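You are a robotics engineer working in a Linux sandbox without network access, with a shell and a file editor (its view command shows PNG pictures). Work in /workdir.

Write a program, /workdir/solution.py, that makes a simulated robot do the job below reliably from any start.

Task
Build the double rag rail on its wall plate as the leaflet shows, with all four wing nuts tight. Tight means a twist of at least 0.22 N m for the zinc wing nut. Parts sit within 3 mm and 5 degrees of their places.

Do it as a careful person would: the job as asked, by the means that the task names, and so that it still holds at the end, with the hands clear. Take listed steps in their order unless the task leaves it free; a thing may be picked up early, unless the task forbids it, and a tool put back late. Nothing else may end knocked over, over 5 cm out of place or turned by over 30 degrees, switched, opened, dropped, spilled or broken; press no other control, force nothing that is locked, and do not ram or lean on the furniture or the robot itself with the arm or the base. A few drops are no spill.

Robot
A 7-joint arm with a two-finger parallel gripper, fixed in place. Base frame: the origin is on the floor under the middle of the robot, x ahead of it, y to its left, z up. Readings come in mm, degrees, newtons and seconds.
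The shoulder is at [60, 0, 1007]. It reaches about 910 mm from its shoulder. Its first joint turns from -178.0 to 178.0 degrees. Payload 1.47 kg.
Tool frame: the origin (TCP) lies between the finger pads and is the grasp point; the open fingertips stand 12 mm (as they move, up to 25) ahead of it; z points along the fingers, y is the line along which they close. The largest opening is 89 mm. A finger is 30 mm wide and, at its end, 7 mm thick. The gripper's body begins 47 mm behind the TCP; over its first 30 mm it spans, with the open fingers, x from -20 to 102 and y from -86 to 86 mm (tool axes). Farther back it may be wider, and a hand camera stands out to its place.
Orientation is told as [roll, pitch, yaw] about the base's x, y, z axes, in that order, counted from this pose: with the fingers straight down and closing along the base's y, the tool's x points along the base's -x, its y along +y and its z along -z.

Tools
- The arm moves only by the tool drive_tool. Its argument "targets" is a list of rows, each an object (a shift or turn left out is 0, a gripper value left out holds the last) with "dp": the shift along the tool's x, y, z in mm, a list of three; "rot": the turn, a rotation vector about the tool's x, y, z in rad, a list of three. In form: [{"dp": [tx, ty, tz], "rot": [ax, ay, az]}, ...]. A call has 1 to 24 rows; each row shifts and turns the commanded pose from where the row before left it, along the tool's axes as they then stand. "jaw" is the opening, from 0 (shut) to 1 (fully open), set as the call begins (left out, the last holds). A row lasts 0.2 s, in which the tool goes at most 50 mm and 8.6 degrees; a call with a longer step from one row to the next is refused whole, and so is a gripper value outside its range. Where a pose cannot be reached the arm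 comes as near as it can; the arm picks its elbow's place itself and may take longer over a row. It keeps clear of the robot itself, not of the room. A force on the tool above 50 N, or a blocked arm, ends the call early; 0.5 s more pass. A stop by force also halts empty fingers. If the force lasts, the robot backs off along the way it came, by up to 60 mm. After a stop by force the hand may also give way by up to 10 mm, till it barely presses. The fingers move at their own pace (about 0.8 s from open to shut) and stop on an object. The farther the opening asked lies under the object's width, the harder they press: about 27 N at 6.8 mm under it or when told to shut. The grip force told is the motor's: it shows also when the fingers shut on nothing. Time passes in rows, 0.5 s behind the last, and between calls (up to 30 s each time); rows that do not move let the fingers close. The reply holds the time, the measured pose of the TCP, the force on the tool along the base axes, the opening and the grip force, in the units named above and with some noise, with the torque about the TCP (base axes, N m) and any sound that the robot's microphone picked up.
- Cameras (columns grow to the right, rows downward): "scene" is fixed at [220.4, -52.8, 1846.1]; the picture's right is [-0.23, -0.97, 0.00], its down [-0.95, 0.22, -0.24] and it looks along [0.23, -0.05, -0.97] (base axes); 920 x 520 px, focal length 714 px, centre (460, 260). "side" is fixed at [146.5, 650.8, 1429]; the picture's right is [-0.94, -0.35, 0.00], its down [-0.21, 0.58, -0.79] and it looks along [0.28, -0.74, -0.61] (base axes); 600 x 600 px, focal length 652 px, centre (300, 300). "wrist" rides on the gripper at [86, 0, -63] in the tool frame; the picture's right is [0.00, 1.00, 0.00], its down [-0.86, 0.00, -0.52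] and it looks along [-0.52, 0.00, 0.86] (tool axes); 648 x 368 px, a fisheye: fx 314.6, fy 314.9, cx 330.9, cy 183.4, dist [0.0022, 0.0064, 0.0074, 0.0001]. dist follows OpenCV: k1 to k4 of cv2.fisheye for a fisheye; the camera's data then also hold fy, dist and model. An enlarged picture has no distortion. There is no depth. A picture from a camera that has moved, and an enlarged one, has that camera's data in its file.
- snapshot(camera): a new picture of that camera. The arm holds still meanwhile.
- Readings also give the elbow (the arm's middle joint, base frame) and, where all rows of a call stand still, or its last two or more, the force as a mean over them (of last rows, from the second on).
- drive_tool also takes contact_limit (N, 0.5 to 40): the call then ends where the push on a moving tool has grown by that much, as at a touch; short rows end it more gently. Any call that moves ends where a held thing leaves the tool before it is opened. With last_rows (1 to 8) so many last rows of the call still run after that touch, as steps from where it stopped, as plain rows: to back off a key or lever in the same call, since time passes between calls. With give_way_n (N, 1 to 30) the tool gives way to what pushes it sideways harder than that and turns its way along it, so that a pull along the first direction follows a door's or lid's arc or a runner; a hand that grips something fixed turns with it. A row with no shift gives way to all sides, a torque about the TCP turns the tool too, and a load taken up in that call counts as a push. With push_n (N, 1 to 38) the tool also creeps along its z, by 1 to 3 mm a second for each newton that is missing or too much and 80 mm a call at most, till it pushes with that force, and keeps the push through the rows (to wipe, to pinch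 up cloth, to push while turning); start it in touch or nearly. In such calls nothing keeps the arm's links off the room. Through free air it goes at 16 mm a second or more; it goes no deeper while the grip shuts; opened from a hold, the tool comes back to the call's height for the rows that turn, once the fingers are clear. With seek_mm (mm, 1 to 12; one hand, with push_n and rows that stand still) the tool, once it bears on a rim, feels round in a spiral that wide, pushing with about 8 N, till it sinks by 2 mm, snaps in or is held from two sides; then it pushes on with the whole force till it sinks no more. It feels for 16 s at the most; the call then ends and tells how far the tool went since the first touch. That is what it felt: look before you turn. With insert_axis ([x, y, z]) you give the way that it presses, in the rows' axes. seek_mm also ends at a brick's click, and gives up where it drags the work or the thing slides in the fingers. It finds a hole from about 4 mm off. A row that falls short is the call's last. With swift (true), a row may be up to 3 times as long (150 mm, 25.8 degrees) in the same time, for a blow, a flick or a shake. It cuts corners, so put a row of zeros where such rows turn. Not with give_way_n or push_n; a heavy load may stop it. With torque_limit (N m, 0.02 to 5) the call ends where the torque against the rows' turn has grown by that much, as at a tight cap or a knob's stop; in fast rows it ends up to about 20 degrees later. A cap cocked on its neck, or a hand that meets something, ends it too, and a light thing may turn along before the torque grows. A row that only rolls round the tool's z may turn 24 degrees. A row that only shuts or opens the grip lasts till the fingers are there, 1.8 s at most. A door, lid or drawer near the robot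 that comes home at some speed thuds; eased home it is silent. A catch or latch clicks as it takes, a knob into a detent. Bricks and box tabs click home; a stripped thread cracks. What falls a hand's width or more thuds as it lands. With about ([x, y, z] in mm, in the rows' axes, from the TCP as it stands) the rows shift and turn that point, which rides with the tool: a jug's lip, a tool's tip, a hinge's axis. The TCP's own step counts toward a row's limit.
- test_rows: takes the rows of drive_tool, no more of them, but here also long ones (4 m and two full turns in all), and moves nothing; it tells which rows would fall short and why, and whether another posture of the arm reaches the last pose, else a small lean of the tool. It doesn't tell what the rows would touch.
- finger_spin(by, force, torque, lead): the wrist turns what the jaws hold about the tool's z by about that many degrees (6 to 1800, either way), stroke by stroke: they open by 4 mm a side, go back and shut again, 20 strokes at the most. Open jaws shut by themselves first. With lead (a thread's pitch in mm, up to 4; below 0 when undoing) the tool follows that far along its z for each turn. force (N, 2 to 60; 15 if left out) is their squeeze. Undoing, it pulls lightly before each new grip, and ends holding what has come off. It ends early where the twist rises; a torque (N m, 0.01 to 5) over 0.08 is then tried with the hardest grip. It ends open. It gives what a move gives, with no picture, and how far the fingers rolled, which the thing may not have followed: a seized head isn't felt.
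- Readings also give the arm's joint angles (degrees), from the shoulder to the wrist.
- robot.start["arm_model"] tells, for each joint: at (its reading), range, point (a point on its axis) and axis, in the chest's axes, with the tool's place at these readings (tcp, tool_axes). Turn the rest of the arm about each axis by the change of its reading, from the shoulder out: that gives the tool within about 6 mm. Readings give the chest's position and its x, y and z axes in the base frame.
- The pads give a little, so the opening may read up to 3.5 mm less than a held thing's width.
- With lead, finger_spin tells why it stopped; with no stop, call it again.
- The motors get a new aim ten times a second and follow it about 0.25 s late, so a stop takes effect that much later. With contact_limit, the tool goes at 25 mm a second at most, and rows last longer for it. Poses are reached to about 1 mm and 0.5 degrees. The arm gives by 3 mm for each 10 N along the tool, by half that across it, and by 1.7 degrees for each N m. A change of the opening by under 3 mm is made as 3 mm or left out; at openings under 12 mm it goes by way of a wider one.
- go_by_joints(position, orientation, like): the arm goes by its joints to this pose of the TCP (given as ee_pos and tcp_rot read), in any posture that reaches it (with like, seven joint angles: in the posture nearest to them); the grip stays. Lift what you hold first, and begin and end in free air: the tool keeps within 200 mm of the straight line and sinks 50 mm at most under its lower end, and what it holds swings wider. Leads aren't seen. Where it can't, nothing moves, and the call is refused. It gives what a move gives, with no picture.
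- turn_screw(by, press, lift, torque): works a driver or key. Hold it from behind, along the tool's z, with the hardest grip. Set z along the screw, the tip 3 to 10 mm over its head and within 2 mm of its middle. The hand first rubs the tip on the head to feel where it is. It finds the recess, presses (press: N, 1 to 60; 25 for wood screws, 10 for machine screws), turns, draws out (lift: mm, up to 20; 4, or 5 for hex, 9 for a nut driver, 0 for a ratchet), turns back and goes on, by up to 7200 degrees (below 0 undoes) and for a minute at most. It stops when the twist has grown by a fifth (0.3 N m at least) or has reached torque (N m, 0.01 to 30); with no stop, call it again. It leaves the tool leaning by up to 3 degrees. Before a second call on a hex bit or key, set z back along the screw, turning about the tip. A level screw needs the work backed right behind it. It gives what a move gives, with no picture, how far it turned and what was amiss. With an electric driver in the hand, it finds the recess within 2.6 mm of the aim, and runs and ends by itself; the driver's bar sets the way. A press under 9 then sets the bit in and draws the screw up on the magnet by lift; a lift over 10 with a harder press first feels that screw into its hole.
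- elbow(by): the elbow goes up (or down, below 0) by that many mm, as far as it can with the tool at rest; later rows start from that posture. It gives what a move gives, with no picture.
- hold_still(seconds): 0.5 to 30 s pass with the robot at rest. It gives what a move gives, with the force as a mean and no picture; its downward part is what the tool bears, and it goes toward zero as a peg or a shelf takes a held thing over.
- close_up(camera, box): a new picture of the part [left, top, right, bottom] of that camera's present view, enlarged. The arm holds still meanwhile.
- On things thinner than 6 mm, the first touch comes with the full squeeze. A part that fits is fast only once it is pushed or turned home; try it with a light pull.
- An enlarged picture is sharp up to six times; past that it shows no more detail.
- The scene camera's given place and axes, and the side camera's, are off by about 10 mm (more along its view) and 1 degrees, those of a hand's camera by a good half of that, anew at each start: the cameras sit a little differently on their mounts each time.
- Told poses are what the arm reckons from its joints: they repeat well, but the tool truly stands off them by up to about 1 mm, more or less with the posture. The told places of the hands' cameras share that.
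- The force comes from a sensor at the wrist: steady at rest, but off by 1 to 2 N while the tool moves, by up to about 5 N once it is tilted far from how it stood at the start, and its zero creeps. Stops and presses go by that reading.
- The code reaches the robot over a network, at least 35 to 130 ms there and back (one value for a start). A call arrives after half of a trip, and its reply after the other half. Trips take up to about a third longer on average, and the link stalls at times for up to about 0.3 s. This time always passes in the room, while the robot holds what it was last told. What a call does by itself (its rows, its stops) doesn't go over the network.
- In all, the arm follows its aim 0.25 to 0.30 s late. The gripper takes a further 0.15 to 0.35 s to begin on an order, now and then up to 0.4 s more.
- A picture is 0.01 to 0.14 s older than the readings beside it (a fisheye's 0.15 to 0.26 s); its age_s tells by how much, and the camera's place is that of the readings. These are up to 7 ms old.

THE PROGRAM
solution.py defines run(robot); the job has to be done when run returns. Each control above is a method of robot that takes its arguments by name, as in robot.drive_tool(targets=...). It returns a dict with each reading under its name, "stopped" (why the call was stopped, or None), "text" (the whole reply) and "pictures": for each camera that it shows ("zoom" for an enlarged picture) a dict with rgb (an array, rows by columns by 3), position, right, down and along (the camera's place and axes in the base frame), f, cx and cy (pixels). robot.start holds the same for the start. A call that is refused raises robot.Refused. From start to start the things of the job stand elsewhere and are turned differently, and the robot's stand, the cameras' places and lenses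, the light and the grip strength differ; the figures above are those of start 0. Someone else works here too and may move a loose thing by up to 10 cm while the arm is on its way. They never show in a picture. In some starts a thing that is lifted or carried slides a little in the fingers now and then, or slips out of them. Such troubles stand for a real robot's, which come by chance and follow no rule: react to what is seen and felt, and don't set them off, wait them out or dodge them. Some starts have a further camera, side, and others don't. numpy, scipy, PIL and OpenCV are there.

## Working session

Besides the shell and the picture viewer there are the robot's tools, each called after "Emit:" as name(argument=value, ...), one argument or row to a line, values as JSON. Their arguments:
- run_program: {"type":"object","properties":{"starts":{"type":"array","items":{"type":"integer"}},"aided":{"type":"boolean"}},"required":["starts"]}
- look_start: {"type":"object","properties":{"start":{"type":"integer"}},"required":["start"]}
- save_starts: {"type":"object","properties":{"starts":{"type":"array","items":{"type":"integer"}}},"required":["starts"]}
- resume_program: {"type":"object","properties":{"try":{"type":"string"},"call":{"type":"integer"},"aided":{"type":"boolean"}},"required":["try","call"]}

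Start 0 reads:
t: 0.0
ee_pos: [194.7, -379.4, 1047.3]
tcp_rot: [0.0, 0.1, -0.1]
contact_force: [0.0, 0.0, 0.0]
ft_torque: [0.0, 0.0, 0.0]
gripper_width: 88.8
grip_force: 0.2
joint angles: [-70.7, -14.8, 0.2, 119.1, 0.0, 75.7, 109.6]
elbow: [52.1, 22.9, 1303.9]
chest position: [-0.0, 0.0, 1006.9]
chest axes: [[1.0, 0.0004, 0.0], [-0.0004, 1.0, 0.0], [0.0, 0.0, 1.0]]
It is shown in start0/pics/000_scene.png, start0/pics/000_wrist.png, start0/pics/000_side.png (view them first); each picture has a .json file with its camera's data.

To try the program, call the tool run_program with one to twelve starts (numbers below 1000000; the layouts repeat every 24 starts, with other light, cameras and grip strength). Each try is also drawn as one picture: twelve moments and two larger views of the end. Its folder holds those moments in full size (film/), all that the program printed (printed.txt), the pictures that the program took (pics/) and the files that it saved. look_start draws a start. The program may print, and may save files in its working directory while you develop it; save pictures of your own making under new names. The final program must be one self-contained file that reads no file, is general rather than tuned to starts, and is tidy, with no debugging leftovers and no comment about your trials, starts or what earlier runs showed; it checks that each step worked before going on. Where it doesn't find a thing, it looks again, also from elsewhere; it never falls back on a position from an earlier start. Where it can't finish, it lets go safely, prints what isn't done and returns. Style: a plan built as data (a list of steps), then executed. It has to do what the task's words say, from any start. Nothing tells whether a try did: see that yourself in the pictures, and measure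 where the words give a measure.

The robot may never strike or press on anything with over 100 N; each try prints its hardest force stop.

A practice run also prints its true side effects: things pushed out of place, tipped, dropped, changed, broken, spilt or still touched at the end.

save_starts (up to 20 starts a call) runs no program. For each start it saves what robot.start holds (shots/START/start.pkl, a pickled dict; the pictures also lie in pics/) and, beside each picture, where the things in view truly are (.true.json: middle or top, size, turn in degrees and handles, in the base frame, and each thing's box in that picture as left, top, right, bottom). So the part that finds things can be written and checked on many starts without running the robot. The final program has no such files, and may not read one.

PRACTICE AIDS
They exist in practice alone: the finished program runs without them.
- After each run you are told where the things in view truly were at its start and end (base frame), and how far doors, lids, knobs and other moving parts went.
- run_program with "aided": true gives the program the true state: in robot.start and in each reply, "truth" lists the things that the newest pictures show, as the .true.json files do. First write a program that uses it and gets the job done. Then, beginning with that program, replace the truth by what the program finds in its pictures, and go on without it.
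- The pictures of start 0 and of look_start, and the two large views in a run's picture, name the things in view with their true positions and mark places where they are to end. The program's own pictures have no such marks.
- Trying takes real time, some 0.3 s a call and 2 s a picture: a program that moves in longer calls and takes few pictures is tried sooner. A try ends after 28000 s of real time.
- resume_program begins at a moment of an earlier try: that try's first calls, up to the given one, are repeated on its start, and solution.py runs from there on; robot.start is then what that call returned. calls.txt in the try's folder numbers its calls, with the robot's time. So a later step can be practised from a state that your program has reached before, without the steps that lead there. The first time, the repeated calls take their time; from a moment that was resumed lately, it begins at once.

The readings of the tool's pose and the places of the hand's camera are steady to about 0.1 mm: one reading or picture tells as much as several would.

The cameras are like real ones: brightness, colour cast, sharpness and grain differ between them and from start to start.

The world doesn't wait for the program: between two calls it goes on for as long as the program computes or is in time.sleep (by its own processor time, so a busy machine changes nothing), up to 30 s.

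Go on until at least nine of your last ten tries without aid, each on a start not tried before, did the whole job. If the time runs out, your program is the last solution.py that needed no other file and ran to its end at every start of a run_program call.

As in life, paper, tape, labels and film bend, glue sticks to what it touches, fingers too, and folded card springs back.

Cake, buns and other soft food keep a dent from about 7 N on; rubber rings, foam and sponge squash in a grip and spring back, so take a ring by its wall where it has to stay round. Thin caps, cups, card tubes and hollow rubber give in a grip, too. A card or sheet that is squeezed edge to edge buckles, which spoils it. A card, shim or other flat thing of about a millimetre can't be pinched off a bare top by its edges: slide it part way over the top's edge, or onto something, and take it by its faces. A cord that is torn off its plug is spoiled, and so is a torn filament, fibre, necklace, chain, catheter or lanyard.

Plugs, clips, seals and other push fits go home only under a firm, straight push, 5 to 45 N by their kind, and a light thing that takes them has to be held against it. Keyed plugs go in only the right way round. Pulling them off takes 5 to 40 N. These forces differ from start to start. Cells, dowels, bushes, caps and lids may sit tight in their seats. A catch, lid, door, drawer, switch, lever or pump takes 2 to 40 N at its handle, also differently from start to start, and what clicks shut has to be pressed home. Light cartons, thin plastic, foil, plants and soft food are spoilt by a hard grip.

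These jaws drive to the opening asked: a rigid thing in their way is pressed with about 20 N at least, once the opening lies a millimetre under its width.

```bash
cd /workdir; ls -laR . | head -50; nproc; free -g; python3 -c "import cv2, numpy, scipy; print(cv2.__version__, numpy.__version__, scipy.__version__)"; python3 --version
```

```text
.:
total 16
drwxr-xr-x  4 agent agent 4096 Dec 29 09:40 .
drwxr-xr-x 22 root  root  4096 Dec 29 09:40 ..
drwxr-xr-x  2 agent agent 4096 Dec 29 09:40 pics
drwxr-xr-x  3 agent agent 4096 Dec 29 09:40 start0

./pics:
total 8
drwxr-xr-x 2 agent agent 4096 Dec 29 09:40 .
drwxr-xr-x 4 agent agent 4096 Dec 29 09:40 ..

./start0:
total 12
drwxr-xr-x 3 agent agent 4096 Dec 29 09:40 .
drwxr-xr-x 4 agent agent 4096 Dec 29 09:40 ..
drwxr-xr-x 2 agent agent 4096 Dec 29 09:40 pics

./start0/pics:
total 1624
drwxr-xr-x 2 agent agent   4096 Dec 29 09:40 .
drwxr-xr-x 3 agent agent   4096 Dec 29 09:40 ..
-rw-r--r-- 1 agent agent    197 Jan  1  1970 000_scene.json
-rw-r--r-- 1 agent agent 697787 Jan  1  1970 000_scene.png
-rw-r--r-- 1 agent agent    197 Jan  1  1970 000_side.json
-rw-r--r-- 1 agent agent 552227 Jan  1  1970 000_side.png
-rw-r--r-- 1 agent agent    270 Jan  1  1970 000_wrist.json
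-rw-r--r-- 1 agent agent 385377 Jan  1  1970 000_wrist.png
2
               total        used        free      shared  buff/cache   available
Mem:               3           0           3           0           0           3
Swap:              0           0           0
4.12.0 2.3.5 1.16.1
Python 3.13.15
```

View /workdir/start0/pics/000_scene.png

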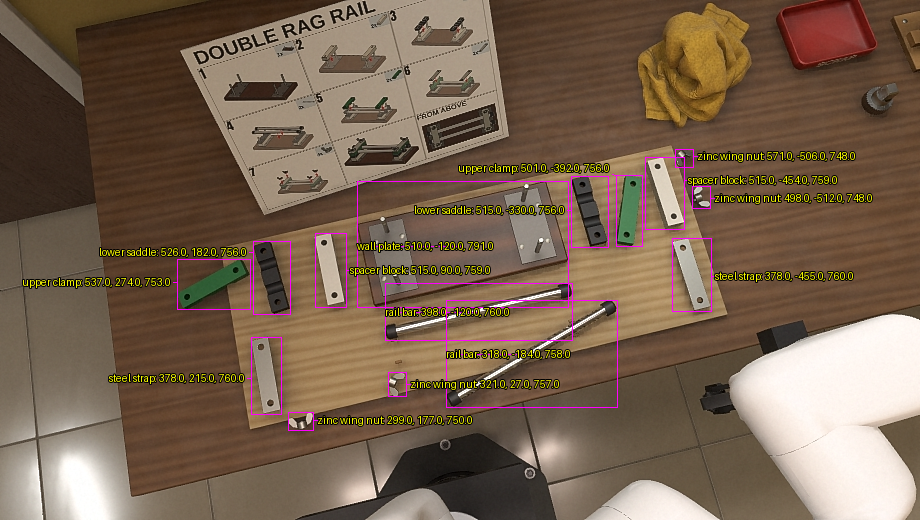

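View /workdir/start0/pics/000_wrist.png

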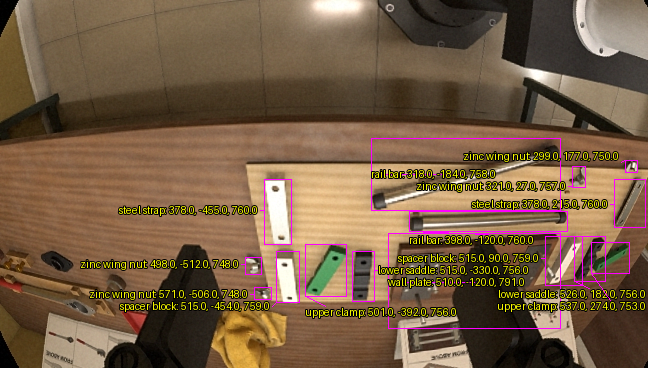

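View /workdir/start0/pics/000_side.png

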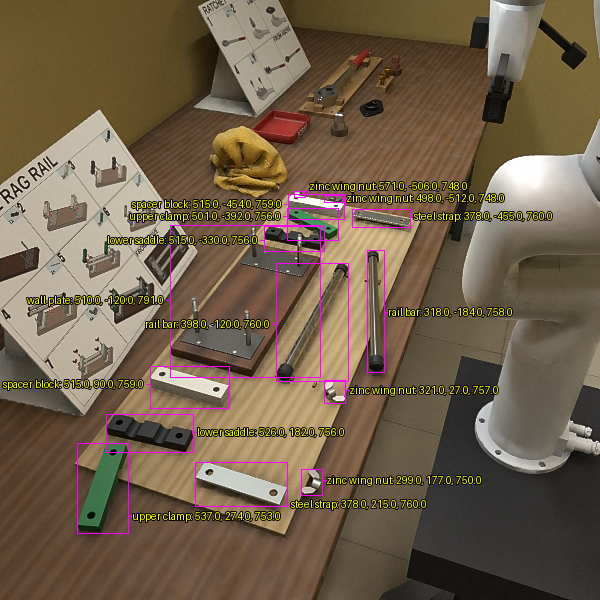

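Emit:
save_starts(
  starts=[0,1,2,3,4,5,6,7,8,9,10,11],
)

```text
shots/0: start.pkl, pics/000_scene.true.json, pics/000_wrist.true.json, pics/000_side.true.json
shots/1: start.pkl, pics/000_scene.true.json, pics/000_wrist.true.json, pics/000_side.true.json
shots/2: start.pkl, pics/000_scene.true.json, pics/000_wrist.true.json, pics/000_side.true.json
shots/3: start.pkl, pics/000_scene.true.json, pics/000_wrist.true.json, pics/000_side.true.json
shots/4: start.pkl, pics/000_scene.true.json, pics/000_wrist.true.json, pics/000_side.true.json
shots/5: start.pkl, pics/000_scene.true.json, pics/000_wrist.true.json, pics/000_side.true.json
shots/6: start.pkl, pics/000_scene.true.json, pics/000_wrist.true.json, pics/000_side.true.json
shots/7: start.pkl, pics/000_scene.true.json, pics/000_wrist.true.json, pics/000_side.true.json
shots/8: start.pkl, pics/000_scene.true.json, pics/000_wrist.true.json, pics/000_side.true.json
shots/9: start.pkl, pics/000_scene.true.json, pics/000_wrist.true.json, pics/000_side.true.json
shots/10: start.pkl, pics/000_scene.true.json, pics/000_wrist.true.json, pics/000_side.true.json
shots/11: start.pkl, pics/000_scene.true.json, pics/000_wrist.true.json, pics/000_side.true.json
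```

```bash
cd /workdir; cat start0/pics/*.json; ls -R shots | head -40
```

```text
{"position": [220.4, -52.8, 1846.1], "right": [-0.2313, -0.9729, 0.0], "down": [-0.9454, 0.2248, -0.2361], "along": [0.2297, -0.0546, -0.9717], "f": 714.3, "cx": 460.0, "cy": 260.0, "age_s": 0.049}{"position": [146.5, 650.8, 1429.0], "right": [-0.9372, -0.3488, 0.0], "down": [-0.2141, 0.5753, -0.7895], "along": [0.2754, -0.7399, -0.6138], "f": 652.4, "cx": 300.0, "cy": 300.0, "age_s": 0.043}{"position": [107.9, -379.0, 1110.2], "right": [0.0007, 1.0, 0.0001], "down": [0.8558, -0.0007, 0.5172], "along": [0.5172, -0.0002, -0.8558], "f": 314.6, "cx": 330.9, "cy": 183.4, "fy": 314.9, "dist": [0.0022, 0.0064, 0.0074, 0.0001], "model": "fisheye", "age_s": 0.197}shots:
0
1
10
11
2
3
4
5
6
7
8
9

shots/0:
pics
start.pkl

shots/0/pics:
000_scene.json
000_scene.png
000_scene.true.json
000_side.json
000_side.png
000_side.true.json
000_wrist.json
000_wrist.png
000_wrist.true.json

shots/1:
pics
start.pkl

shots/1/pics:
000_scene.json
000_scene.png
000_scene.true.json
000_side.json
000_side.png
000_side.true.json
```

Emit:
save_starts(
  starts=[12,13,14,15,16,17,18,19,20,21,22,23],
)

```text
shots/12: start.pkl, pics/000_scene.true.json, pics/000_wrist.true.json, pics/000_side.true.json
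shots/13: start.pkl, pics/000_scene.true.json, pics/000_wrist.true.json, pics/000_side.true.json
shots/14: start.pkl, pics/000_scene.true.json, pics/000_wrist.true.json, pics/000_side.true.json
shots/15: start.pkl, pics/000_scene.true.json, pics/000_wrist.true.json, pics/000_side.true.json
shots/16: start.pkl, pics/000_scene.true.json, pics/000_wrist.true.json, pics/000_side.true.json
shots/17: start.pkl, pics/000_scene.true.json, pics/000_wrist.true.json, pics/000_side.true.json
shots/18: start.pkl, pics/000_scene.true.json, pics/000_wrist.true.json, pics/000_side.true.json
shots/19: start.pkl, pics/000_scene.true.json, pics/000_wrist.true.json, pics/000_side.true.json
shots/20: start.pkl, pics/000_scene.true.json, pics/000_wrist.true.json, pics/000_side.true.json
shots/21: start.pkl, pics/000_scene.true.json, pics/000_wrist.true.json, pics/000_side.true.json
shots/22: start.pkl, pics/000_scene.true.json, pics/000_wrist.true.json, pics/000_side.true.json
shots/23: start.pkl, pics/000_scene.true.json, pics/000_wrist.true.json, pics/000_side.true.json
```

```bash
cd /workdir; cat shots/0/pics/000_scene.true.json; echo; python3 -c "
import pickle
d=pickle.load(open('shots/0/start.pkl','rb'))
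for k,v in d.items():
    if k=='pictures':
        for c,p in v.items(): print(c,{kk:(vv.shape if kk=='rgb' else vv) for kk,vv in p.items()})
    else: print(k,':',v)
"
```

```text
{"time_s": 0.0, "things": [{"name": "wall plate", "centre": [510.0, -120.0, 791.0], "size": [310.0, 135.0, 85.0], "yaw": -90.0, "tilt": 0, "foot_top_z": [749.0, 834.0], "box": [357, 181, 568, 307]}, {"name": "spacer block", "centre": [515.0, 90.0, 759.0], "size": [26.0, 112.0, 20.0], "yaw": -90.0, "tilt": 0, "foot_top_z": [749.0, 769.0], "box": [315, 233, 346, 307]}, {"name": "lower saddle", "centre": [526.0, 182.0, 756.0], "size": [26.0, 112.0, 15.0], "yaw": -85.0, "tilt": 0, "foot_top_z": [749.0, 764.0], "box": [253, 241, 290, 314]}, {"name": "upper clamp", "centre": [537.0, 274.0, 753.0], "size": [26.0, 112.0, 15.0], "yaw": -165.0, "tilt": 6, "foot_top_z": [740.0, 767.0], "box": [177, 259, 250, 309]}, {"name": "steel strap", "centre": [378.0, 215.0, 760.0], "size": [26.0, 112.0, 4.0], "yaw": -90.0, "tilt": 0, "foot_top_z": [758.0, 762.0], "box": [251, 337, 281, 414]}, {"name": "rail bar", "centre": [398.0, -120.0, 760.0], "size": [292.0, 22.0, 22.0], "yaw": -90.0, "tilt": 0, "foot_top_z": [749.0, 771.0], "box": [385, 283, 572, 340]}, {"name": "spacer block", "centre": [515.0, -454.0, 759.0], "size": [26.0, 112.0, 20.0], "yaw": -90.0, "tilt": 0, "foot_top_z": [749.0, 769.0], "box": [645, 157, 684, 229]}, {"name": "lower saddle", "centre": [515.0, -330.0, 756.0], "size": [26.0, 112.0, 15.0], "yaw": -90.0, "tilt": 0, "foot_top_z": [749.0, 764.0], "box": [571, 176, 608, 247]}, {"name": "upper clamp", "centre": [501.0, -392.0, 756.0], "size": [26.0, 112.0, 15.0], "yaw": -113.0, "tilt": 0, "foot_top_z": [749.0, 764.0], "box": [616, 175, 642, 246]}, {"name": "steel strap", "centre": [378.0, -455.0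, 760.0], "size": [26.0, 112.0, 4.0], "yaw": -90.0, "tilt": 0, "foot_top_z": [758.0, 762.0], "box": [672, 238, 711, 311]}, {"name": "rail bar", "centre": [318.0, -184.0, 758.0], "size": [292.0, 22.0, 22.0], "yaw": -73.0, "tilt": 22, "foot_top_z": [741.0, 774.0], "box": [446, 300, 617, 407]}, {"name": "zinc wing nut", "centre": [299.0, 177.0, 750.0], "size": [38.0, 16.0, 20.0], "yaw": 93.0, "tilt": 78, "foot_top_z": [740.0, 760.0], "box": [288, 412, 313, 430]}, {"name": "zinc wing nut", "centre": [321.0, 27.0, 757.0], "size": [38.0, 16.0, 20.0], "yaw": -35.0, "tilt": 90, "foot_top_z": [743.0, 770.0], "box": [388, 372, 406, 396]}, {"name": "zinc wing nut", "centre": [571.0, -506.0, 748.0], "size": [38.0, 16.0, 20.0], "yaw": -58.0, "tilt": 99, "foot_top_z": [734.0, 762.0], "box": [675, 149, 693, 167]}, {"name": "zinc wing nut", "centre": [498.0, -512.0, 748.0], "size": [38.0, 16.0, 20.0], "yaw": 7.0, "tilt": 90, "foot_top_z": [740.0, 756.0], "box": [692, 186, 710, 208]}]}
stopped : None
text : t: 0.0
ee_pos: [194.7, -379.4, 1047.3]
tcp_rot: [0.0, 0.1, -0.1]
contact_force: [0.0, 0.0, 0.0]
ft_torque: [0.0, 0.0, 0.0]
gripper_width: 88.8
grip_force: 0.2
joint angles: [-70.7, -14.8, 0.2, 119.1, 0.0, 75.7, 109.6]
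elbow: [52.1, 22.9, 1303.9]
chest position: [-0.0, 0.0, 1006.9]
chest axes: [[1.0, 0.0004, 0.0], [-0.0004, 1.0, 0.0], [0.0, 0.0, 1.0]]
t : 0.0
ee_pos : [194.7, -379.4, 1047.3]
tcp_rot : [0.0, 0.1, -0.1]
contact_force : [0.0, 0.0, 0.0]
ft_torque : [0.0, 0.0, 0.0]
gripper_width : 88.8
grip_force : 0.2
joint angles : [-70.7, -14.8, 0.2, 119.1, 0.0, 75.7, 109.6]
elbow : [52.1, 22.9, 1303.9]
chest position : [-0.0, 0.0, 1006.9]
chest axes : [[1.0, 0.0004, 0.0], [-0.0004, 1.0, 0.0], [0.0, 0.0, 1.0]]
scene {'position': array([ 220.4,  -52.8, 1846.1]), 'right': array([-0.2313, -0.9729,  0.    ]), 'down': array([-0.9454,  0.2248, -0.2361]), 'along': array([ 0.2297, -0.0546, -0.9717]), 'f': 714.3, 'cx': 460.0, 'cy': 260.0, 'age_s': 0.049, 'rgb': (520, 920, 3)}
wrist {'position': array([ 107.9, -379. , 1110.2]), 'right': array([7.e-04, 1.e+00, 1.e-04]), 'down': array([ 8.558e-01, -7.000e-04,  5.172e-01]), 'along': array([ 5.172e-01, -2.000e-04, -8.558e-01]), 'f': 314.6, 'cx': 330.9, 'cy': 183.4, 'fy': 314.9, 'dist': array([0.0022, 0.0064, 0.0074, 0.0001]), 'model': 'fisheye', 'age_s': 0.197, 'rgb': (368, 648, 3)}
side {'position': array([ 146.5,  650.8, 1429. ]), 'right': array([-0.9372, -0.3488,  0.    ]), 'down': array([-0.2141,  0.5753, -0.7895]), 'along': array([ 0.2754, -0.7399, -0.6138]), 'f': 652.4, 'cx': 300.0, 'cy': 300.0, 'age_s': 0.043, 'rgb': (600, 600, 3)}
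arm_model : {'at': [-70.69, -14.81, 0.2, 119.12, 0.01, 75.73, 109.58], 'range': [[-175.0, 175.0], [-116.0, 118.0], [-175.0, 175.0], [-3.0, 181.0], [-175.0, 175.0], [-95.0, 178.0], [-175.0, 175.0]], 'point': [[60.0, 0.0, 0.0], [60.0, 0.0, 0.0], [35.2, 70.7, 283.3], [52.2, 22.8, 296.7], [169.4, -308.1, 287.1], [169.4, -308.1, 287.1], [194.7, -379.6, 190.0]], 'axis': [[0.0, 0.0, 1.0], [0.9438, 0.3307, 0.0], [-0.0845, 0.2412, 0.9668], [0.9426, 0.3339, -0.0009], [0.3233, -0.9134, -0.2473], [0.9426, 0.3338, -0.0007], [-0.0009, 0.0006, -1.0]], 'slides': [False, False, False, False, False, False, False], 'tcp': [194.5, -379.6, 40.2], 'tool_axes': [[-1.0, 0.0014, 0.0009], [0.0014, 1.0, 0.0006], [-0.0009, 0.0006, -1.0]]}
```

```bash
cd /workdir; mkdir -p tmp; python3 -c "
import pickle, numpy as np, cv2
ims=[]
for s in range(24):
    d=pickle.load(open(f'shots/{s}/start.pkl','rb'))
    print(s, d['ee_pos'], d['tcp_rot'], d['chest position'], list(d['pictures']), d['pictures']['scene']['position'], d['pictures']['scene']['f'], d['pictures']['scene']['rgb'].shape, d['pictures']['wrist']['f'], d['joint angles'])
    ims.append(d['pictures']['scene']['rgb'][:,:,::-1])
for k in range(4):
    sub=ims[k*6:k*6+6]
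    cv2.imwrite(f'tmp/m{k}.png', np.vstack([np.hstack(sub[i*2:i*2+2]) for i in range(3)]))
"
```

```text
0 [194.7, -379.4, 1047.3] [0.0, 0.1, -0.1] [-0.0, 0.0, 1006.9] ['scene', 'wrist', 'side'] [ 220.4  -52.8 1846.1] 714.3 (520, 920, 3) 314.6 [-70.7, -14.8, 0.2, 119.1, 0.0, 75.7, 109.6]
1 [307.3, -278.8, 1028.7] [0.1, 0.0, 0.0] [-0.0, -0.1, 1007.1] ['scene', 'wrist', 'side'] [ 236.7  173.9 1797.9] 524.0 (520, 920, 3) 314.6 [-48.9, -20.5, 0.4, 127.2, 0.2, 73.4, 131.3]
2 [417.2, 333.3, 1074.9] [0.0, 0.0, -0.1] [0.1, 0.1, 1007.0] ['scene', 'wrist', 'side'] [ 227.8 -208.  1837.9] 417.8 (520, 920, 3) 314.6 [41.3, 1.9, 1.8, 96.9, -0.1, 81.2, -136.8]
3 [250.5, -286.6, 1000.1] [0.1, 0.0, 0.1] [-0.0, -0.0, 1007.0] ['scene', 'wrist', 'side'] [ 254.7 -181.7 1810.3] 497.2 (520, 920, 3) 314.6 [-56.6, -25.6, 0.2, 136.1, 0.1, 69.6, 123.5]
4 [277.7, 323.8, 1092.3] [0.0, 0.0, -0.1] [0.0, -0.0, 1007.1] ['scene', 'wrist', 'side'] [ 235.8  -88.5 2137.4] 714.3 (520, 920, 3) 314.6 [55.3, -16.9, 0.7, 113.7, 0.2, 83.2, -124.0]
5 [458.3, -66.5, 1095.8] [-0.1, 0.0, 0.0] [-0.2, 0.1, 1007.0] ['scene', 'wrist', 'side'] [ 127.5  207.1 1809.8] 651.8 (520, 920, 3) 314.6 [-96.9, -43.5, 58.1, 108.0, 36.1, 97.0, 137.6]
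6 [373.8, 180.7, 1076.8] [0.0, 0.0, 0.0] [0.0, -0.1, 1006.9] ['scene', 'wrist', 'side'] [ 184.2  -66.  2130.9] 714.3 (520, 920, 3) 314.6 [61.8, -25.5, -25.0, 120.8, -10.6, 82.7, -139.7]
7 [404.1, 181.5, 1052.9] [0.0, 0.0, 0.1] [-0.1, -0.3, 1007.0] ['scene', 'wrist', 'side'] [  20.5 -500.6 2095.3] 714.3 (520, 920, 3) 314.6 [72.0, -22.7, -36.7, 120.3, -13.6, 78.6, -139.8]
8 [259.5, -345.7, 1030.6] [0.0, 0.0, 0.0] [-0.2, 0.2, 1006.9] ['scene', 'wrist', 'side'] [ 482.7 -166.6 1837. ] 506.9 (520, 920, 3) 314.6 [-59.8, -15.4, -0.2, 122.4, 0.0, 73.0, 120.0]
9 [290.4, 339.1, 1097.8] [0.0, 0.0, -0.1] [0.0, -0.1, 1007.1] ['scene', 'wrist', 'side'] [ 368.3  668.9 1790.7] 536.5 (520, 920, 3) 314.6 [54.5, -13.0, 1.1, 109.2, 0.3, 83.9, -124.4]
10 [70.4, 469.3, 1084.8] [0.1, 0.0, 0.1] [0.1, 0.2, 1007.1] ['scene', 'wrist', 'side'] [ 309.5  -18.3 1783.5] 540.9 (520, 920, 3) 314.6 [88.5, -1.8, 0.2, 99.7, 0.0, 82.0, -91.3]
11 [139.4, 434.9, 1074.3] [0.0, 0.0, 0.0] [0.1, -0.1, 1007.0] ['scene', 'wrist', 'side'] [ 335.8  133.7 1832.5] 714.3 (520, 920, 3) 314.6 [79.1, -7.2, 0.5, 107.2, 0.1, 80.0, -100.4]
12 [349.4, 160.8, 1023.6] [0.0, -0.1, 0.0] [-0.0, 0.2, 1006.9] ['scene', 'wrist', 'side'] [ 264.4  -75.6 2145.8] 714.3 (520, 920, 3) 314.6 [60.1, -32.4, -24.7, 134.4, -13.4, 75.9, -137.9]
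13 [391.7, -124.9, 1045.2] [0.1, -0.1, 0.1] [0.1, 0.1, 1007.1] ['scene', 'wrist', 'side'] [ 684.6   -8.3 1773.7] 550.4 (520, 920, 3) 314.6 [-91.5, -45.8, 49.7, 125.3, 33.2, 88.6, 126.9]
14 [371.8, 123.5, 1033.1] [-0.1, -0.2, 0.2] [-0.1, -0.0, 1007.1] ['scene', 'wrist', 'side'] [  11.9  -68.5 2100.7] 714.3 (520, 920, 3) 314.6 [64.8, -35.1, -33.3, 131.9, -18.9, 79.1, -140.0]
15 [428.1, 319.3, 1049.3] [0.0, 0.0, 0.0] [-0.0, -0.2, 1006.8] ['scene', 'wrist', 'side'] [ 479.2 -205.4 1777.6] 534.2 (520, 920, 3) 314.6 [39.0, 1.5, 2.0, 101.7, -0.1, 76.8, -139.0]
16 [378.6, 154.4, 1032.8] [0.0, 0.0, 0.0] [-0.0, 0.1, 1007.2] ['scene', 'wrist', 'side'] [ 300.9   26.9 1775.3] 447.4 (520, 920, 3) 314.6 [63.0, -28.9, -30.0, 129.3, -14.4, 76.6, -140.4]
17 [447.9, -117.4, 1001.3] [0.0, -0.1, 0.0] [0.1, -0.2, 1006.9] ['scene', 'wrist', 'side'] [ 317.6 -221.  2203. ] 714.3 (520, 920, 3) 314.6 [-42.8, -15.0, 23.6, 125.5, 6.4, 68.2, 157.6]
18 [276.8, -313.3, 1096.2] [0.1, -0.1, -0.2] [0.1, -0.0, 1007.0] ['scene', 'wrist', 'side'] [ 158.9   67.2 1793.3] 481.4 (520, 920, 3) 314.6 [-54.3, -18.6, -0.9, 114.5, -0.2, 84.1, 125.1]
19 [519.7, 19.6, 995.1] [-0.1, 0.0, 0.0] [-0.0, 0.0, 1007.2] ['scene', 'wrist', 'side'] [ 358.1 -191.2 2167.1] 714.3 (520, 920, 3) 314.6 [101.2, -46.4, -75.6, 112.0, -44.8, 84.9, -143.1]
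20 [362.7, -356.5, 1004.5] [0.1, 0.0, 0.1] [0.2, 0.0, 1007.0] ['scene', 'wrist', 'side'] [ 131.6  202.4 1764.7] 633.1 (520, 920, 3) 314.6 [-48.2, -1.6, -1.5, 112.6, 0.0, 69.1, 130.2]
21 [329.6, 151.4, 1093.0] [0.0, 0.0, 0.0] [0.0, -0.1, 1007.0] ['scene', 'wrist', 'side'] [ 126.4 -135.2 2096.2] 714.3 (520, 920, 3) 314.6 [53.5, -34.5, -16.8, 125.7, -9.4, 87.7, -140.1]
22 [393.6, 6.3, 1100.2] [0.0, 0.0, 0.0] [-0.0, 0.0, 1007.1] ['scene', 'wrist', 'side'] [ 199.8 -420.2 1758. ] 440.7 (520, 920, 3) 314.6 [75.2, -49.4, -44.4, 118.6, -32.6, 99.5, -143.4]
23 [349.0, 393.3, 1054.3] [0.0, 0.0, 0.0] [-0.1, 0.2, 1006.8] ['scene', 'wrist', 'side'] [ 348.5  526.9 2106.1] 656.4 (520, 920, 3) 314.6 [51.8, 1.6, 1.9, 100.7, -0.1, 77.7, -126.2]
```

View /workdir/tmp/m0.png

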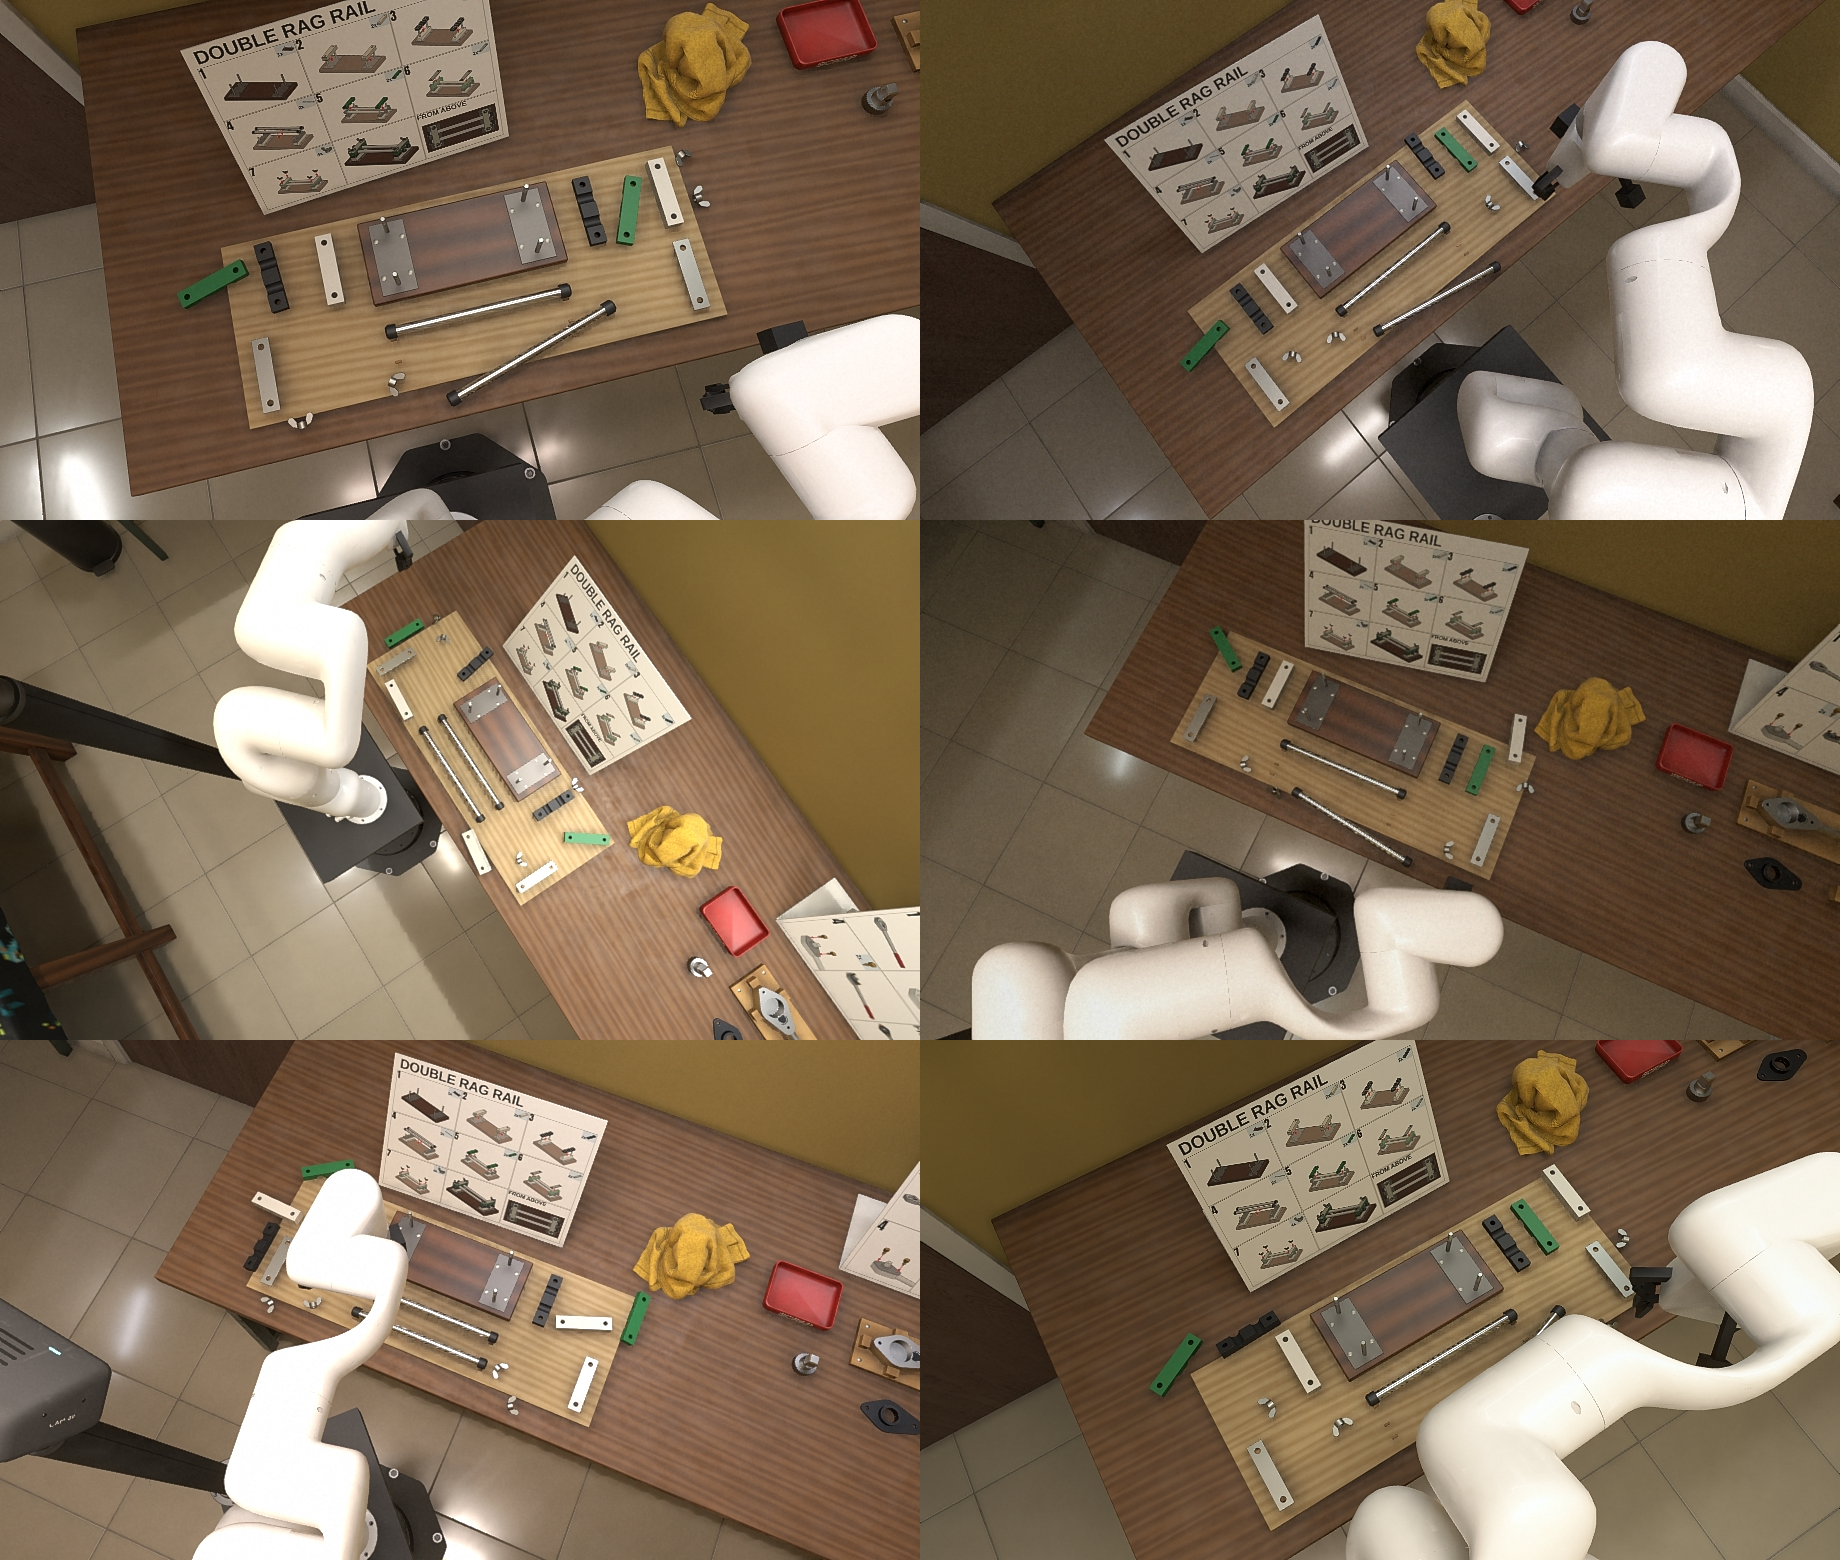

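```bash
cd /workdir; cat > tmp/truth.py <<'E'
import json,glob
def things(s):
    out=[]
    for c in ['scene','side','wrist']:
        try: T=json.load(open(f'/workdir/shots/{s}/pics/000_{c}.true.json'))['things']
        except FileNotFoundError: continue
        for t in T:
            if not any(o['name']==t['name'] and o['centre']==t['centre'] for o in out): out.append(t)
    return out
E
python3 -c "
import sys; sys.path.insert(0,'tmp')
from truth import things
import collections
by=collections.defaultdict(list)
for s in range(24):
    for t in things(s): by[t['name']].append((s,t))
for n,l in by.items():
    print('==',n, set(tuple(t['size']) for s,t in l))
    last=None
    for s,t in l:
        if s!=last: print(); print(s,end=': ')
        last=s
        print(tuple(int(x) for x in t['centre']), int(t['yaw']), 't%d'%t['tilt'], end=' | ')
    print()
"
```

```text
== wall plate {(310.0, 135.0, 85.0)}

0: (510, -120, 791) -90 t0 | 
1: (510, -20, 791) -90 t0 | 
2: (460, -70, 791) -90 t0 | 
3: (563, -20, 791) -90 t0 | 
4: (445, 417, 791) -45 t0 | 
5: (517, 267, 791) -45 t0 | 
6: (552, 311, 791) -45 t0 | 
7: (504, -169, 791) -92 t0 | 
8: (510, -70, 791) -90 t0 | 
9: (410, 382, 791) -45 t0 | 
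10: (465, 396, 791) 138 t0 | 
11: (556, 303, 791) -45 t0 | 
12: (545, 230, 791) -45 t0 | 
13: (510, -70, 791) -90 t0 | 
14: (445, 344, 791) -47 t0 | 
15: (552, 240, 791) -45 t0 | 
16: (411, 363, 791) -46 t0 | 
17: (534, -150, 791) 93 t0 | 
18: (456, -194, 791) -93 t0 | 
19: (516, 276, 791) -45 t0 | 
20: (507, -80, 791) -92 t0 | 
21: (389, 401, 791) 131 t0 | 
22: (510, -170, 791) -90 t0 | 
23: (472, 325, 791) -45 t0 | 
== spacer block {(26.0, 112.0, 20.0)}

0: (515, 90, 759) -90 t0 | (515, -454, 759) -90 t0 | 
1: (515, 190, 759) -90 t0 | (515, -354, 759) -90 t0 | 
2: (279, 169, 759) -5 t0 | (236, -271, 755) -8 t26 | 
3: (569, 190, 759) -90 t0 | (663, -340, 757) -80 t7 | 
4: (150, 677, 757) 40 t7 | (643, 199, 759) 65 t0 | 
5: (371, 418, 759) -45 t0 | (794, 37, 759) 134 t0 | 
6: (233, 353, 759) -53 t0 | (849, 60, 756) 157 t12 | 
7: (514, 41, 759) -92 t0 | (534, -542, 759) -115 t0 | 
8: (539, 158, 759) 90 t0 | (515, -462, 756) -111 t11 | 
9: (265, 534, 759) -45 t0 | (713, 158, 759) 38 t0 | 
10: (167, 630, 759) -141 t0 | (740, 142, 753) 166 t90 | 
11: (425, 441, 759) -50 t0 | (739, 75, 759) -45 t0 | 
12: (401, 383, 759) -45 t0 | (824, -7, 759) 47 t0 | 
13: (515, 140, 759) -90 t0 | (549, -450, 758) 75 t19 | 
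14: (244, 647, 759) -37 t0 | (692, 40, 757) -139 t7 | 
15: (404, 373, 759) -56 t0 | (853, -16, 756) -22 t10 | 
16: (268, 517, 759) -46 t0 | (666, 159, 759) -49 t0 | 
17: (515, 61, 759) -91 t0 | (568, -528, 759) -11 t9 | 
18: (480, 56, 759) -91 t0 | (502, -533, 759) -60 t13 | 
19: (384, 524, 759) 106 t0 | (846, 49, 757) 37 t7 | 
20: (494, 138, 759) 115 t0 | (501, -414, 759) -92 t0 | 
21: (121, 350, 758) 30 t18 | (706, 119, 759) 176 t0 | 
22: (546, 33, 759) -77 t0 | (429, -454, 759) 92 t0 | 
23: (328, 478, 759) -45 t0 | (711, 92, 759) -45 t0 | 
== lower saddle {(26.0, 112.0, 15.0)}

0: (526, 182, 756) -85 t0 | (515, -330, 756) -90 t0 | 
1: (515, 252, 756) -90 t0 | (547, -230, 756) -94 t0 | 
2: (503, 145, 756) -79 t0 | (465, -280, 756) -90 t0 | 
3: (569, 252, 756) -90 t0 | (568, -230, 756) -90 t0 | 
4: (93, 607, 753) -46 t28 | (598, 272, 756) -45 t0 | 
5: (399, 516, 753) 49 t23 | (670, 123, 756) -45 t0 | 
6: (399, 457, 756) 158 t0 | (650, 119, 756) -64 t0 | 
7: (299, 57, 755) -167 t17 | (503, -379, 756) -92 t0 | 
8: (515, 202, 756) -90 t0 | (317, -334, 756) 87 t0 | 
9: (117, 404, 756) 145 t0 | (492, 182, 756) 134 t0 | 
10: (287, 683, 756) 13 t0 | (593, 264, 756) -45 t0 | 
11: (419, 529, 756) -36 t0 | (584, 54, 756) -14 t0 | 
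12: (280, 296, 756) 39 t0 | (721, 118, 756) -25 t0 | 
13: (437, 214, 756) 78 t0 | (515, -280, 756) -90 t0 | 
14: (313, 621, 755) -26 t8 | (600, 174, 756) 131 t0 | 
15: (400, 472, 756) -25 t0 | (636, -30, 756) -138 t0 | 
16: (283, 605, 756) -48 t0 | (562, 216, 756) -46 t0 | 
17: (516, 123, 756) -91 t0 | (510, -359, 756) -91 t0 | 
18: (482, 117, 756) -91 t0 | (460, -383, 756) -88 t0 | 
19: (279, 582, 755) 49 t8 | (701, 161, 756) 142 t0 | 
20: (295, 233, 747) 179 t0 | (505, -290, 756) -92 t0 | 
21: (188, 532, 756) -153 t0 | (565, 208, 756) -45 t0 | 
22: (387, 73, 756) 165 t0 | (479, -362, 756) -89 t0 | 
23: (325, 580, 756) -36 t0 | (614, 167, 756) -64 t0 | 
== upper clamp {(26.0, 112.0, 15.0)}

0: (537, 274, 753) -165 t6 | (501, -392, 756) -113 t0 | 
1: (514, 365, 755) -172 t8 | (515, -292, 756) -90 t0 | 
2: (390, 325, 747) 90 t0 | (488, -395, 756) -127 t0 | 
3: (601, 339, 756) -36 t0 | (568, -292, 756) -90 t0 | 
4: (280, 726, 754) -98 t9 | (748, 171, 752) -46 t23 | 
5: (320, 619, 747) 73 t0 | (714, 80, 756) -45 t0 | 
6: (319, 551, 756) -45 t0 | (769, 154, 756) -130 t0 | 
7: (497, 215, 754) -100 t20 | (468, -455, 756) -92 t0 | 
8: (613, 251, 747) -5 t0 | (337, -262, 756) 89 t0 | 
9: (147, 661, 755) -156 t8 | (606, 193, 756) -45 t0 | 
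10: (146, 487, 756) -35 t0 | (606, 214, 756) 136 t0 | 
11: (352, 639, 753) 104 t29 | (695, 142, 756) -17 t0 | 
12: (360, 509, 756) -26 t0 | (740, 41, 756) -45 t0 | 
13: (301, 171, 756) 131 t10 | (515, -342, 756) -90 t0 | 
14: (151, 605, 753) -137 t6 | (636, 150, 756) -47 t0 | 
15: (351, 554, 756) -52 t0 | (749, 22, 756) -180 t0 | 
16: (195, 681, 756) 104 t13 | (605, 172, 756) -46 t0 | 
17: (599, 219, 756) 37 t12 | (352, -413, 756) -104 t0 | 
18: (472, 192, 756) 52 t0 | (468, -426, 756) -91 t0 | 
19: (262, 375, 756) 81 t0 | (712, 87, 756) -45 t0 | 
20: (517, 325, 747) -95 t0 | (551, -363, 756) -80 t0 | 
21: (214, 641, 756) -13 t0 | (609, 164, 756) -45 t0 | 
22: (563, 191, 756) 41 t0 | (571, -442, 756) 89 t0 | 
23: (240, 566, 756) -45 t0 | (668, 136, 756) -45 t0 | 
== steel strap {(26.0, 112.0, 4.0)}

0: (378, 215, 760) -90 t0 | (378, -455, 760) -90 t0 | 
1: (378, 315, 760) -90 t0 | (378, -355, 760) -90 t0 | 
2: (328, 265, 760) -90 t0 | (328, -405, 760) -90 t0 | 
3: (432, 316, 760) -90 t0 | (430, -354, 760) -90 t0 | 
4: (115, 561, 760) -45 t0 | (589, 87, 760) -45 t0 | 
5: (186, 408, 760) -45 t0 | (663, -62, 760) -45 t0 | 
6: (221, 455, 760) -45 t0 | (695, -19, 760) -45 t0 | 
7: (381, 169, 760) -92 t0 | (363, -500, 760) -92 t0 | 
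8: (378, 265, 760) -90 t0 | (378, -405, 760) -90 t0 | 
9: (80, 525, 760) -45 t0 | (554, 52, 760) -45 t0 | 
10: (113, 555, 760) -45 t0 | (584, 79, 760) -45 t0 | 
11: (227, 450, 760) -45 t0 | (697, -28, 760) -45 t0 | 
12: (215, 375, 760) -45 t0 | (687, -101, 760) -45 t0 | 
13: (378, 265, 760) -90 t0 | (378, -405, 760) -90 t0 | 
14: (119, 497, 760) -47 t0 | (580, 10, 760) -47 t0 | 
15: (221, 384, 760) -45 t0 | (695, -90, 760) -45 t0 | 
16: (83, 511, 760) -46 t0 | (551, 31, 760) -46 t0 | 
17: (380, 188, 760) -91 t0 | (371, -482, 760) -91 t0 | 
18: (347, 184, 760) -91 t0 | (330, -486, 760) -91 t0 | 
19: (186, 419, 760) -45 t0 | (660, -54, 760) -45 t0 | 
20: (386, 259, 760) -92 t0 | (364, -411, 760) -92 t0 | 
21: (84, 498, 760) -45 t0 | (557, 23, 760) -45 t0 | 
22: (378, 165, 760) -90 t0 | (378, -505, 760) -90 t0 | 
23: (142, 470, 760) -45 t0 | (615, -5, 760) -45 t0 | 
== rail bar {(292.0, 22.0, 22.0)}

0: (398, -120, 760) -90 t0 | (318, -184, 758) -73 t22 | 
1: (398, -20, 760) -90 t0 | (295, -49, 756) -101 t2 | 
2: (348, -70, 760) -90 t0 | (290, -70, 760) -90 t0 | 
3: (451, -19, 760) -90 t0 | (345, -86, 756) -99 t2 | 
4: (366, 338, 760) -45 t0 | (325, 297, 760) -45 t0 | 
5: (438, 188, 760) -45 t0 | (440, 77, 758) 153 t1 | 
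6: (472, 232, 760) -45 t0 | (431, 191, 760) -45 t0 | 
7: (392, -166, 760) -92 t0 | (334, -164, 760) -92 t0 | 
8: (398, -70, 760) -90 t0 | (340, -70, 760) -90 t0 | 
9: (331, 303, 760) -45 t0 | (290, 262, 760) -45 t0 | 
10: (269, 251, 751) 134 t134 | (321, 290, 760) -45 t0 | 
11: (441, 260, 760) 136 t54 | (435, 184, 760) -45 t0 | 
12: (466, 151, 760) -45 t0 | (424, 110, 760) -45 t0 | 
13: (291, -45, 756) 84 t2 | (340, -70, 760) -90 t0 | 
14: (364, 267, 760) -47 t0 | (322, 227, 760) -47 t0 | 
15: (472, 161, 760) -45 t0 | (431, 120, 760) -45 t0 | 
16: (321, 293, 760) -47 t0 | (290, 244, 760) -46 t0 | 
17: (395, -147, 760) -91 t0 | (347, -211, 760) 84 t0 | 
18: (358, -152, 760) -91 t0 | (297, -119, 760) -93 t54 | 
19: (437, 197, 760) -45 t0 | (396, 156, 760) -45 t0 | 
20: (395, -77, 760) -92 t0 | (337, -75, 760) -92 t0 | 
21: (334, 274, 760) -45 t0 | (293, 233, 760) -45 t0 | 
22: (398, -170, 760) -90 t0 | (340, -170, 760) -90 t0 | 
23: (393, 246, 760) -45 t0 | (360, 105, 751) -45 t108 | 
== zinc wing nut {(38.0, 16.0, 20.0)}

0: (299, 177, 750) 93 t78 | (321, 27, 757) -35 t90 | (571, -506, 748) -58 t99 | (498, -512, 748) 7 t90 | 
1: (364, 158, 757) -121 t90 | (389, 246, 757) -136 t90 | (375, -268, 757) 0 t90 | (433, -413, 748) -105 t90 | 
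2: (483, 313, 751) -127 t118 | (469, 252, 757) -42 t90 | (544, -271, 757) 89 t90 | (318, -349, 757) 81 t90 | 
3: (348, 97, 749) -102 t140 | (378, 177, 757) 36 t90 | (569, -393, 757) -74 t90 | (381, -292, 757) 18 t90 | 
4: (67, 482, 748) -80 t90 | (152, 447, 757) 172 t90 | (448, 176, 757) 22 t90 | (445, 102, 748) 79 t90 | 
5: (288, 445, 757) -125 t90 | (287, 322, 757) -36 t90 | (732, -78, 748) -179 t90 | (563, -74, 748) 99 t86 | 
6: (230, 544, 748) -143 t90 | (280, 330, 757) -146 t90 | (605, -29, 757) 34 t90 | (530, 18, 748) 143 t90 | 
7: (409, 87, 757) 74 t90 | (610, 50, 750) -87 t0 | (562, -459, 757) 121 t90 | (314, -377, 757) 18 t90 | 
8: (392, 324, 748) -168 t90 | (285, 133, 748) 111 t90 | (607, -12, 748) 111 t90 | (524, -364, 757) -155 t90 | 
9: (14, 545, 748) 129 t90 | (78, 592, 748) 25 t89 | (634, 68, 748) -162 t86 | (537, 124, 757) -172 t90 | 
10: (357, 343, 757) -17 t90 | (50, 566, 748) -147 t90 | (404, 304, 757) -7 t90 | (500, 51, 750) 132 t78 | 
11: (149, 401, 748) -72 t90 | (256, 324, 756) 81 t90 | (834, 163, 748) 118 t90 | (490, 63, 748) 45 t90 | 
12: (206, 446, 748) 60 t90 | (270, 508, 748) -169 t90 | (663, -11, 757) -75 t90 | (581, -115, 748) 6 t90 | 
13: (602, 171, 748) -103 t88 | (411, 16, 757) 58 t90 | (335, -363, 757) -167 t90 | (357, -460, 748) 169 t90 | 
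14: (151, 404, 757) 75 t90 | (115, 375, 748) -38 t90 | (447, 103, 757) 120 t90 | (433, 63, 757) 151 t82 | 
15: (258, 488, 748) 32 t89 | (224, 308, 757) 52 t90 | (457, 29, 748) -28 t135 | (588, -111, 748) -121 t90 | 
16: (-11, 487, 748) -37 t90 | (100, 472, 757) -148 t90 | (472, 114, 757) 29 t90 | (459, 51, 757) -70 t90 | 
17: (364, 103, 757) 124 t90 | (290, -47, 748) -88 t90 | (399, -543, 748) 109 t90 | (409, -330, 757) -121 t90 | 
18: (259, 103, 748) 84 t90 | (479, 0, 757) -3 t90 | (240, -331, 748) 96 t90 | (249, -423, 750) 61 t0 | 
19: (374, 112, 748) -104 t97 | (185, 334, 757) -19 t90 | (644, 16, 757) -35 t90 | (733, 52, 757) 24 t90 | 
20: (597, 162, 757) 121 t90 | (368, 167, 757) 82 t90 | (271, -372, 748) 30 t90 | (341, -277, 757) -148 t90 | 
21: (173, 378, 757) -122 t90 | (276, 572, 757) 104 t90 | (584, 295, 757) -60 t90 | (446, 32, 757) -147 t90 | 
22: (317, 15, 757) -81 t90 | (314, 80, 756) 67 t121 | (475, -557, 748) -58 t94 | (613, -489, 748) -97 t90 | 
23: (256, 478, 757) 105 t90 | (261, 407, 757) 124 t90 | (596, 71, 757) 27 t90 | (447, 118, 757) 22 t90 | 
== rail board {(750.0, 290.0, 18.0)}

1: (450, -20, 749) -90 t0 | 
3: (503, -19, 749) -90 t0 | 
4: (403, 375, 749) -45 t0 | 
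6: (509, 269, 749) -45 t0 | 
8: (450, -70, 749) -90 t0 | 
9: (368, 339, 749) -45 t0 | 
12: (503, 188, 749) -45 t0 | 
13: (450, -70, 749) -90 t0 | 
14: (402, 303, 749) -47 t0 | 
15: (509, 198, 749) -45 t0 | 
16: (369, 321, 749) -46 t0 | 
17: (447, -148, 749) -91 t0 | 
18: (410, -153, 749) -91 t0 | 
19: (474, 233, 749) -45 t0 | 
20: (447, -78, 749) -92 t0 | 
21: (371, 311, 749) -45 t0 | 
22: (450, -170, 749) -90 t0 | 
23: (430, 283, 749) -45 t0 | 
```

```bash
cd /workdir; cat > solution.py <<'E'
import numpy as np, cv2
def run(robot):
    def save(n, r):
        for k,p in r['pictures'].items():
            cv2.imwrite(f'x_{n}_{k}.png', p['rgb'][:,:,::-1])
            print(n, k, {a:(b.shape if a=='rgb' else b) for a,b in p.items()})
        print(r['text'])
    boxes={'leaf':[170,0,520,220],'l1':[190,40,320,130],'l2':[290,15,410,100],'l3':[385,0,505,75],'l4':[210,95,330,170],'l5':[310,65,430,140],'l6':[400,35,510,110],'l7':[235,140,345,215],'l8':[325,110,435,185],'l9':[405,85,515,165],
      'plate':[350,170,580,320],'plateL':[350,205,450,315],'right':[560,135,730,260],'left':[170,220,360,330],'nutA':[370,355,430,405],'nutB':[270,395,330,445],'nutC':[660,135,730,215],'bars':[375,270,625,415],'strap':[230,325,310,425]}
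    for n,b in boxes.items():
        save(n, robot.close_up(camera='scene', box=b))
    boxes={'splate':[160,220,330,390],'sleft':[70,350,300,540],'snut':[280,360,380,510],'sstrap':[185,445,335,520], 'sleaf':[0,100,210,420]}
    for n,b in boxes.items():
        save(n, robot.close_up(camera='side', box=b))
E
```

```text
(no output)
```

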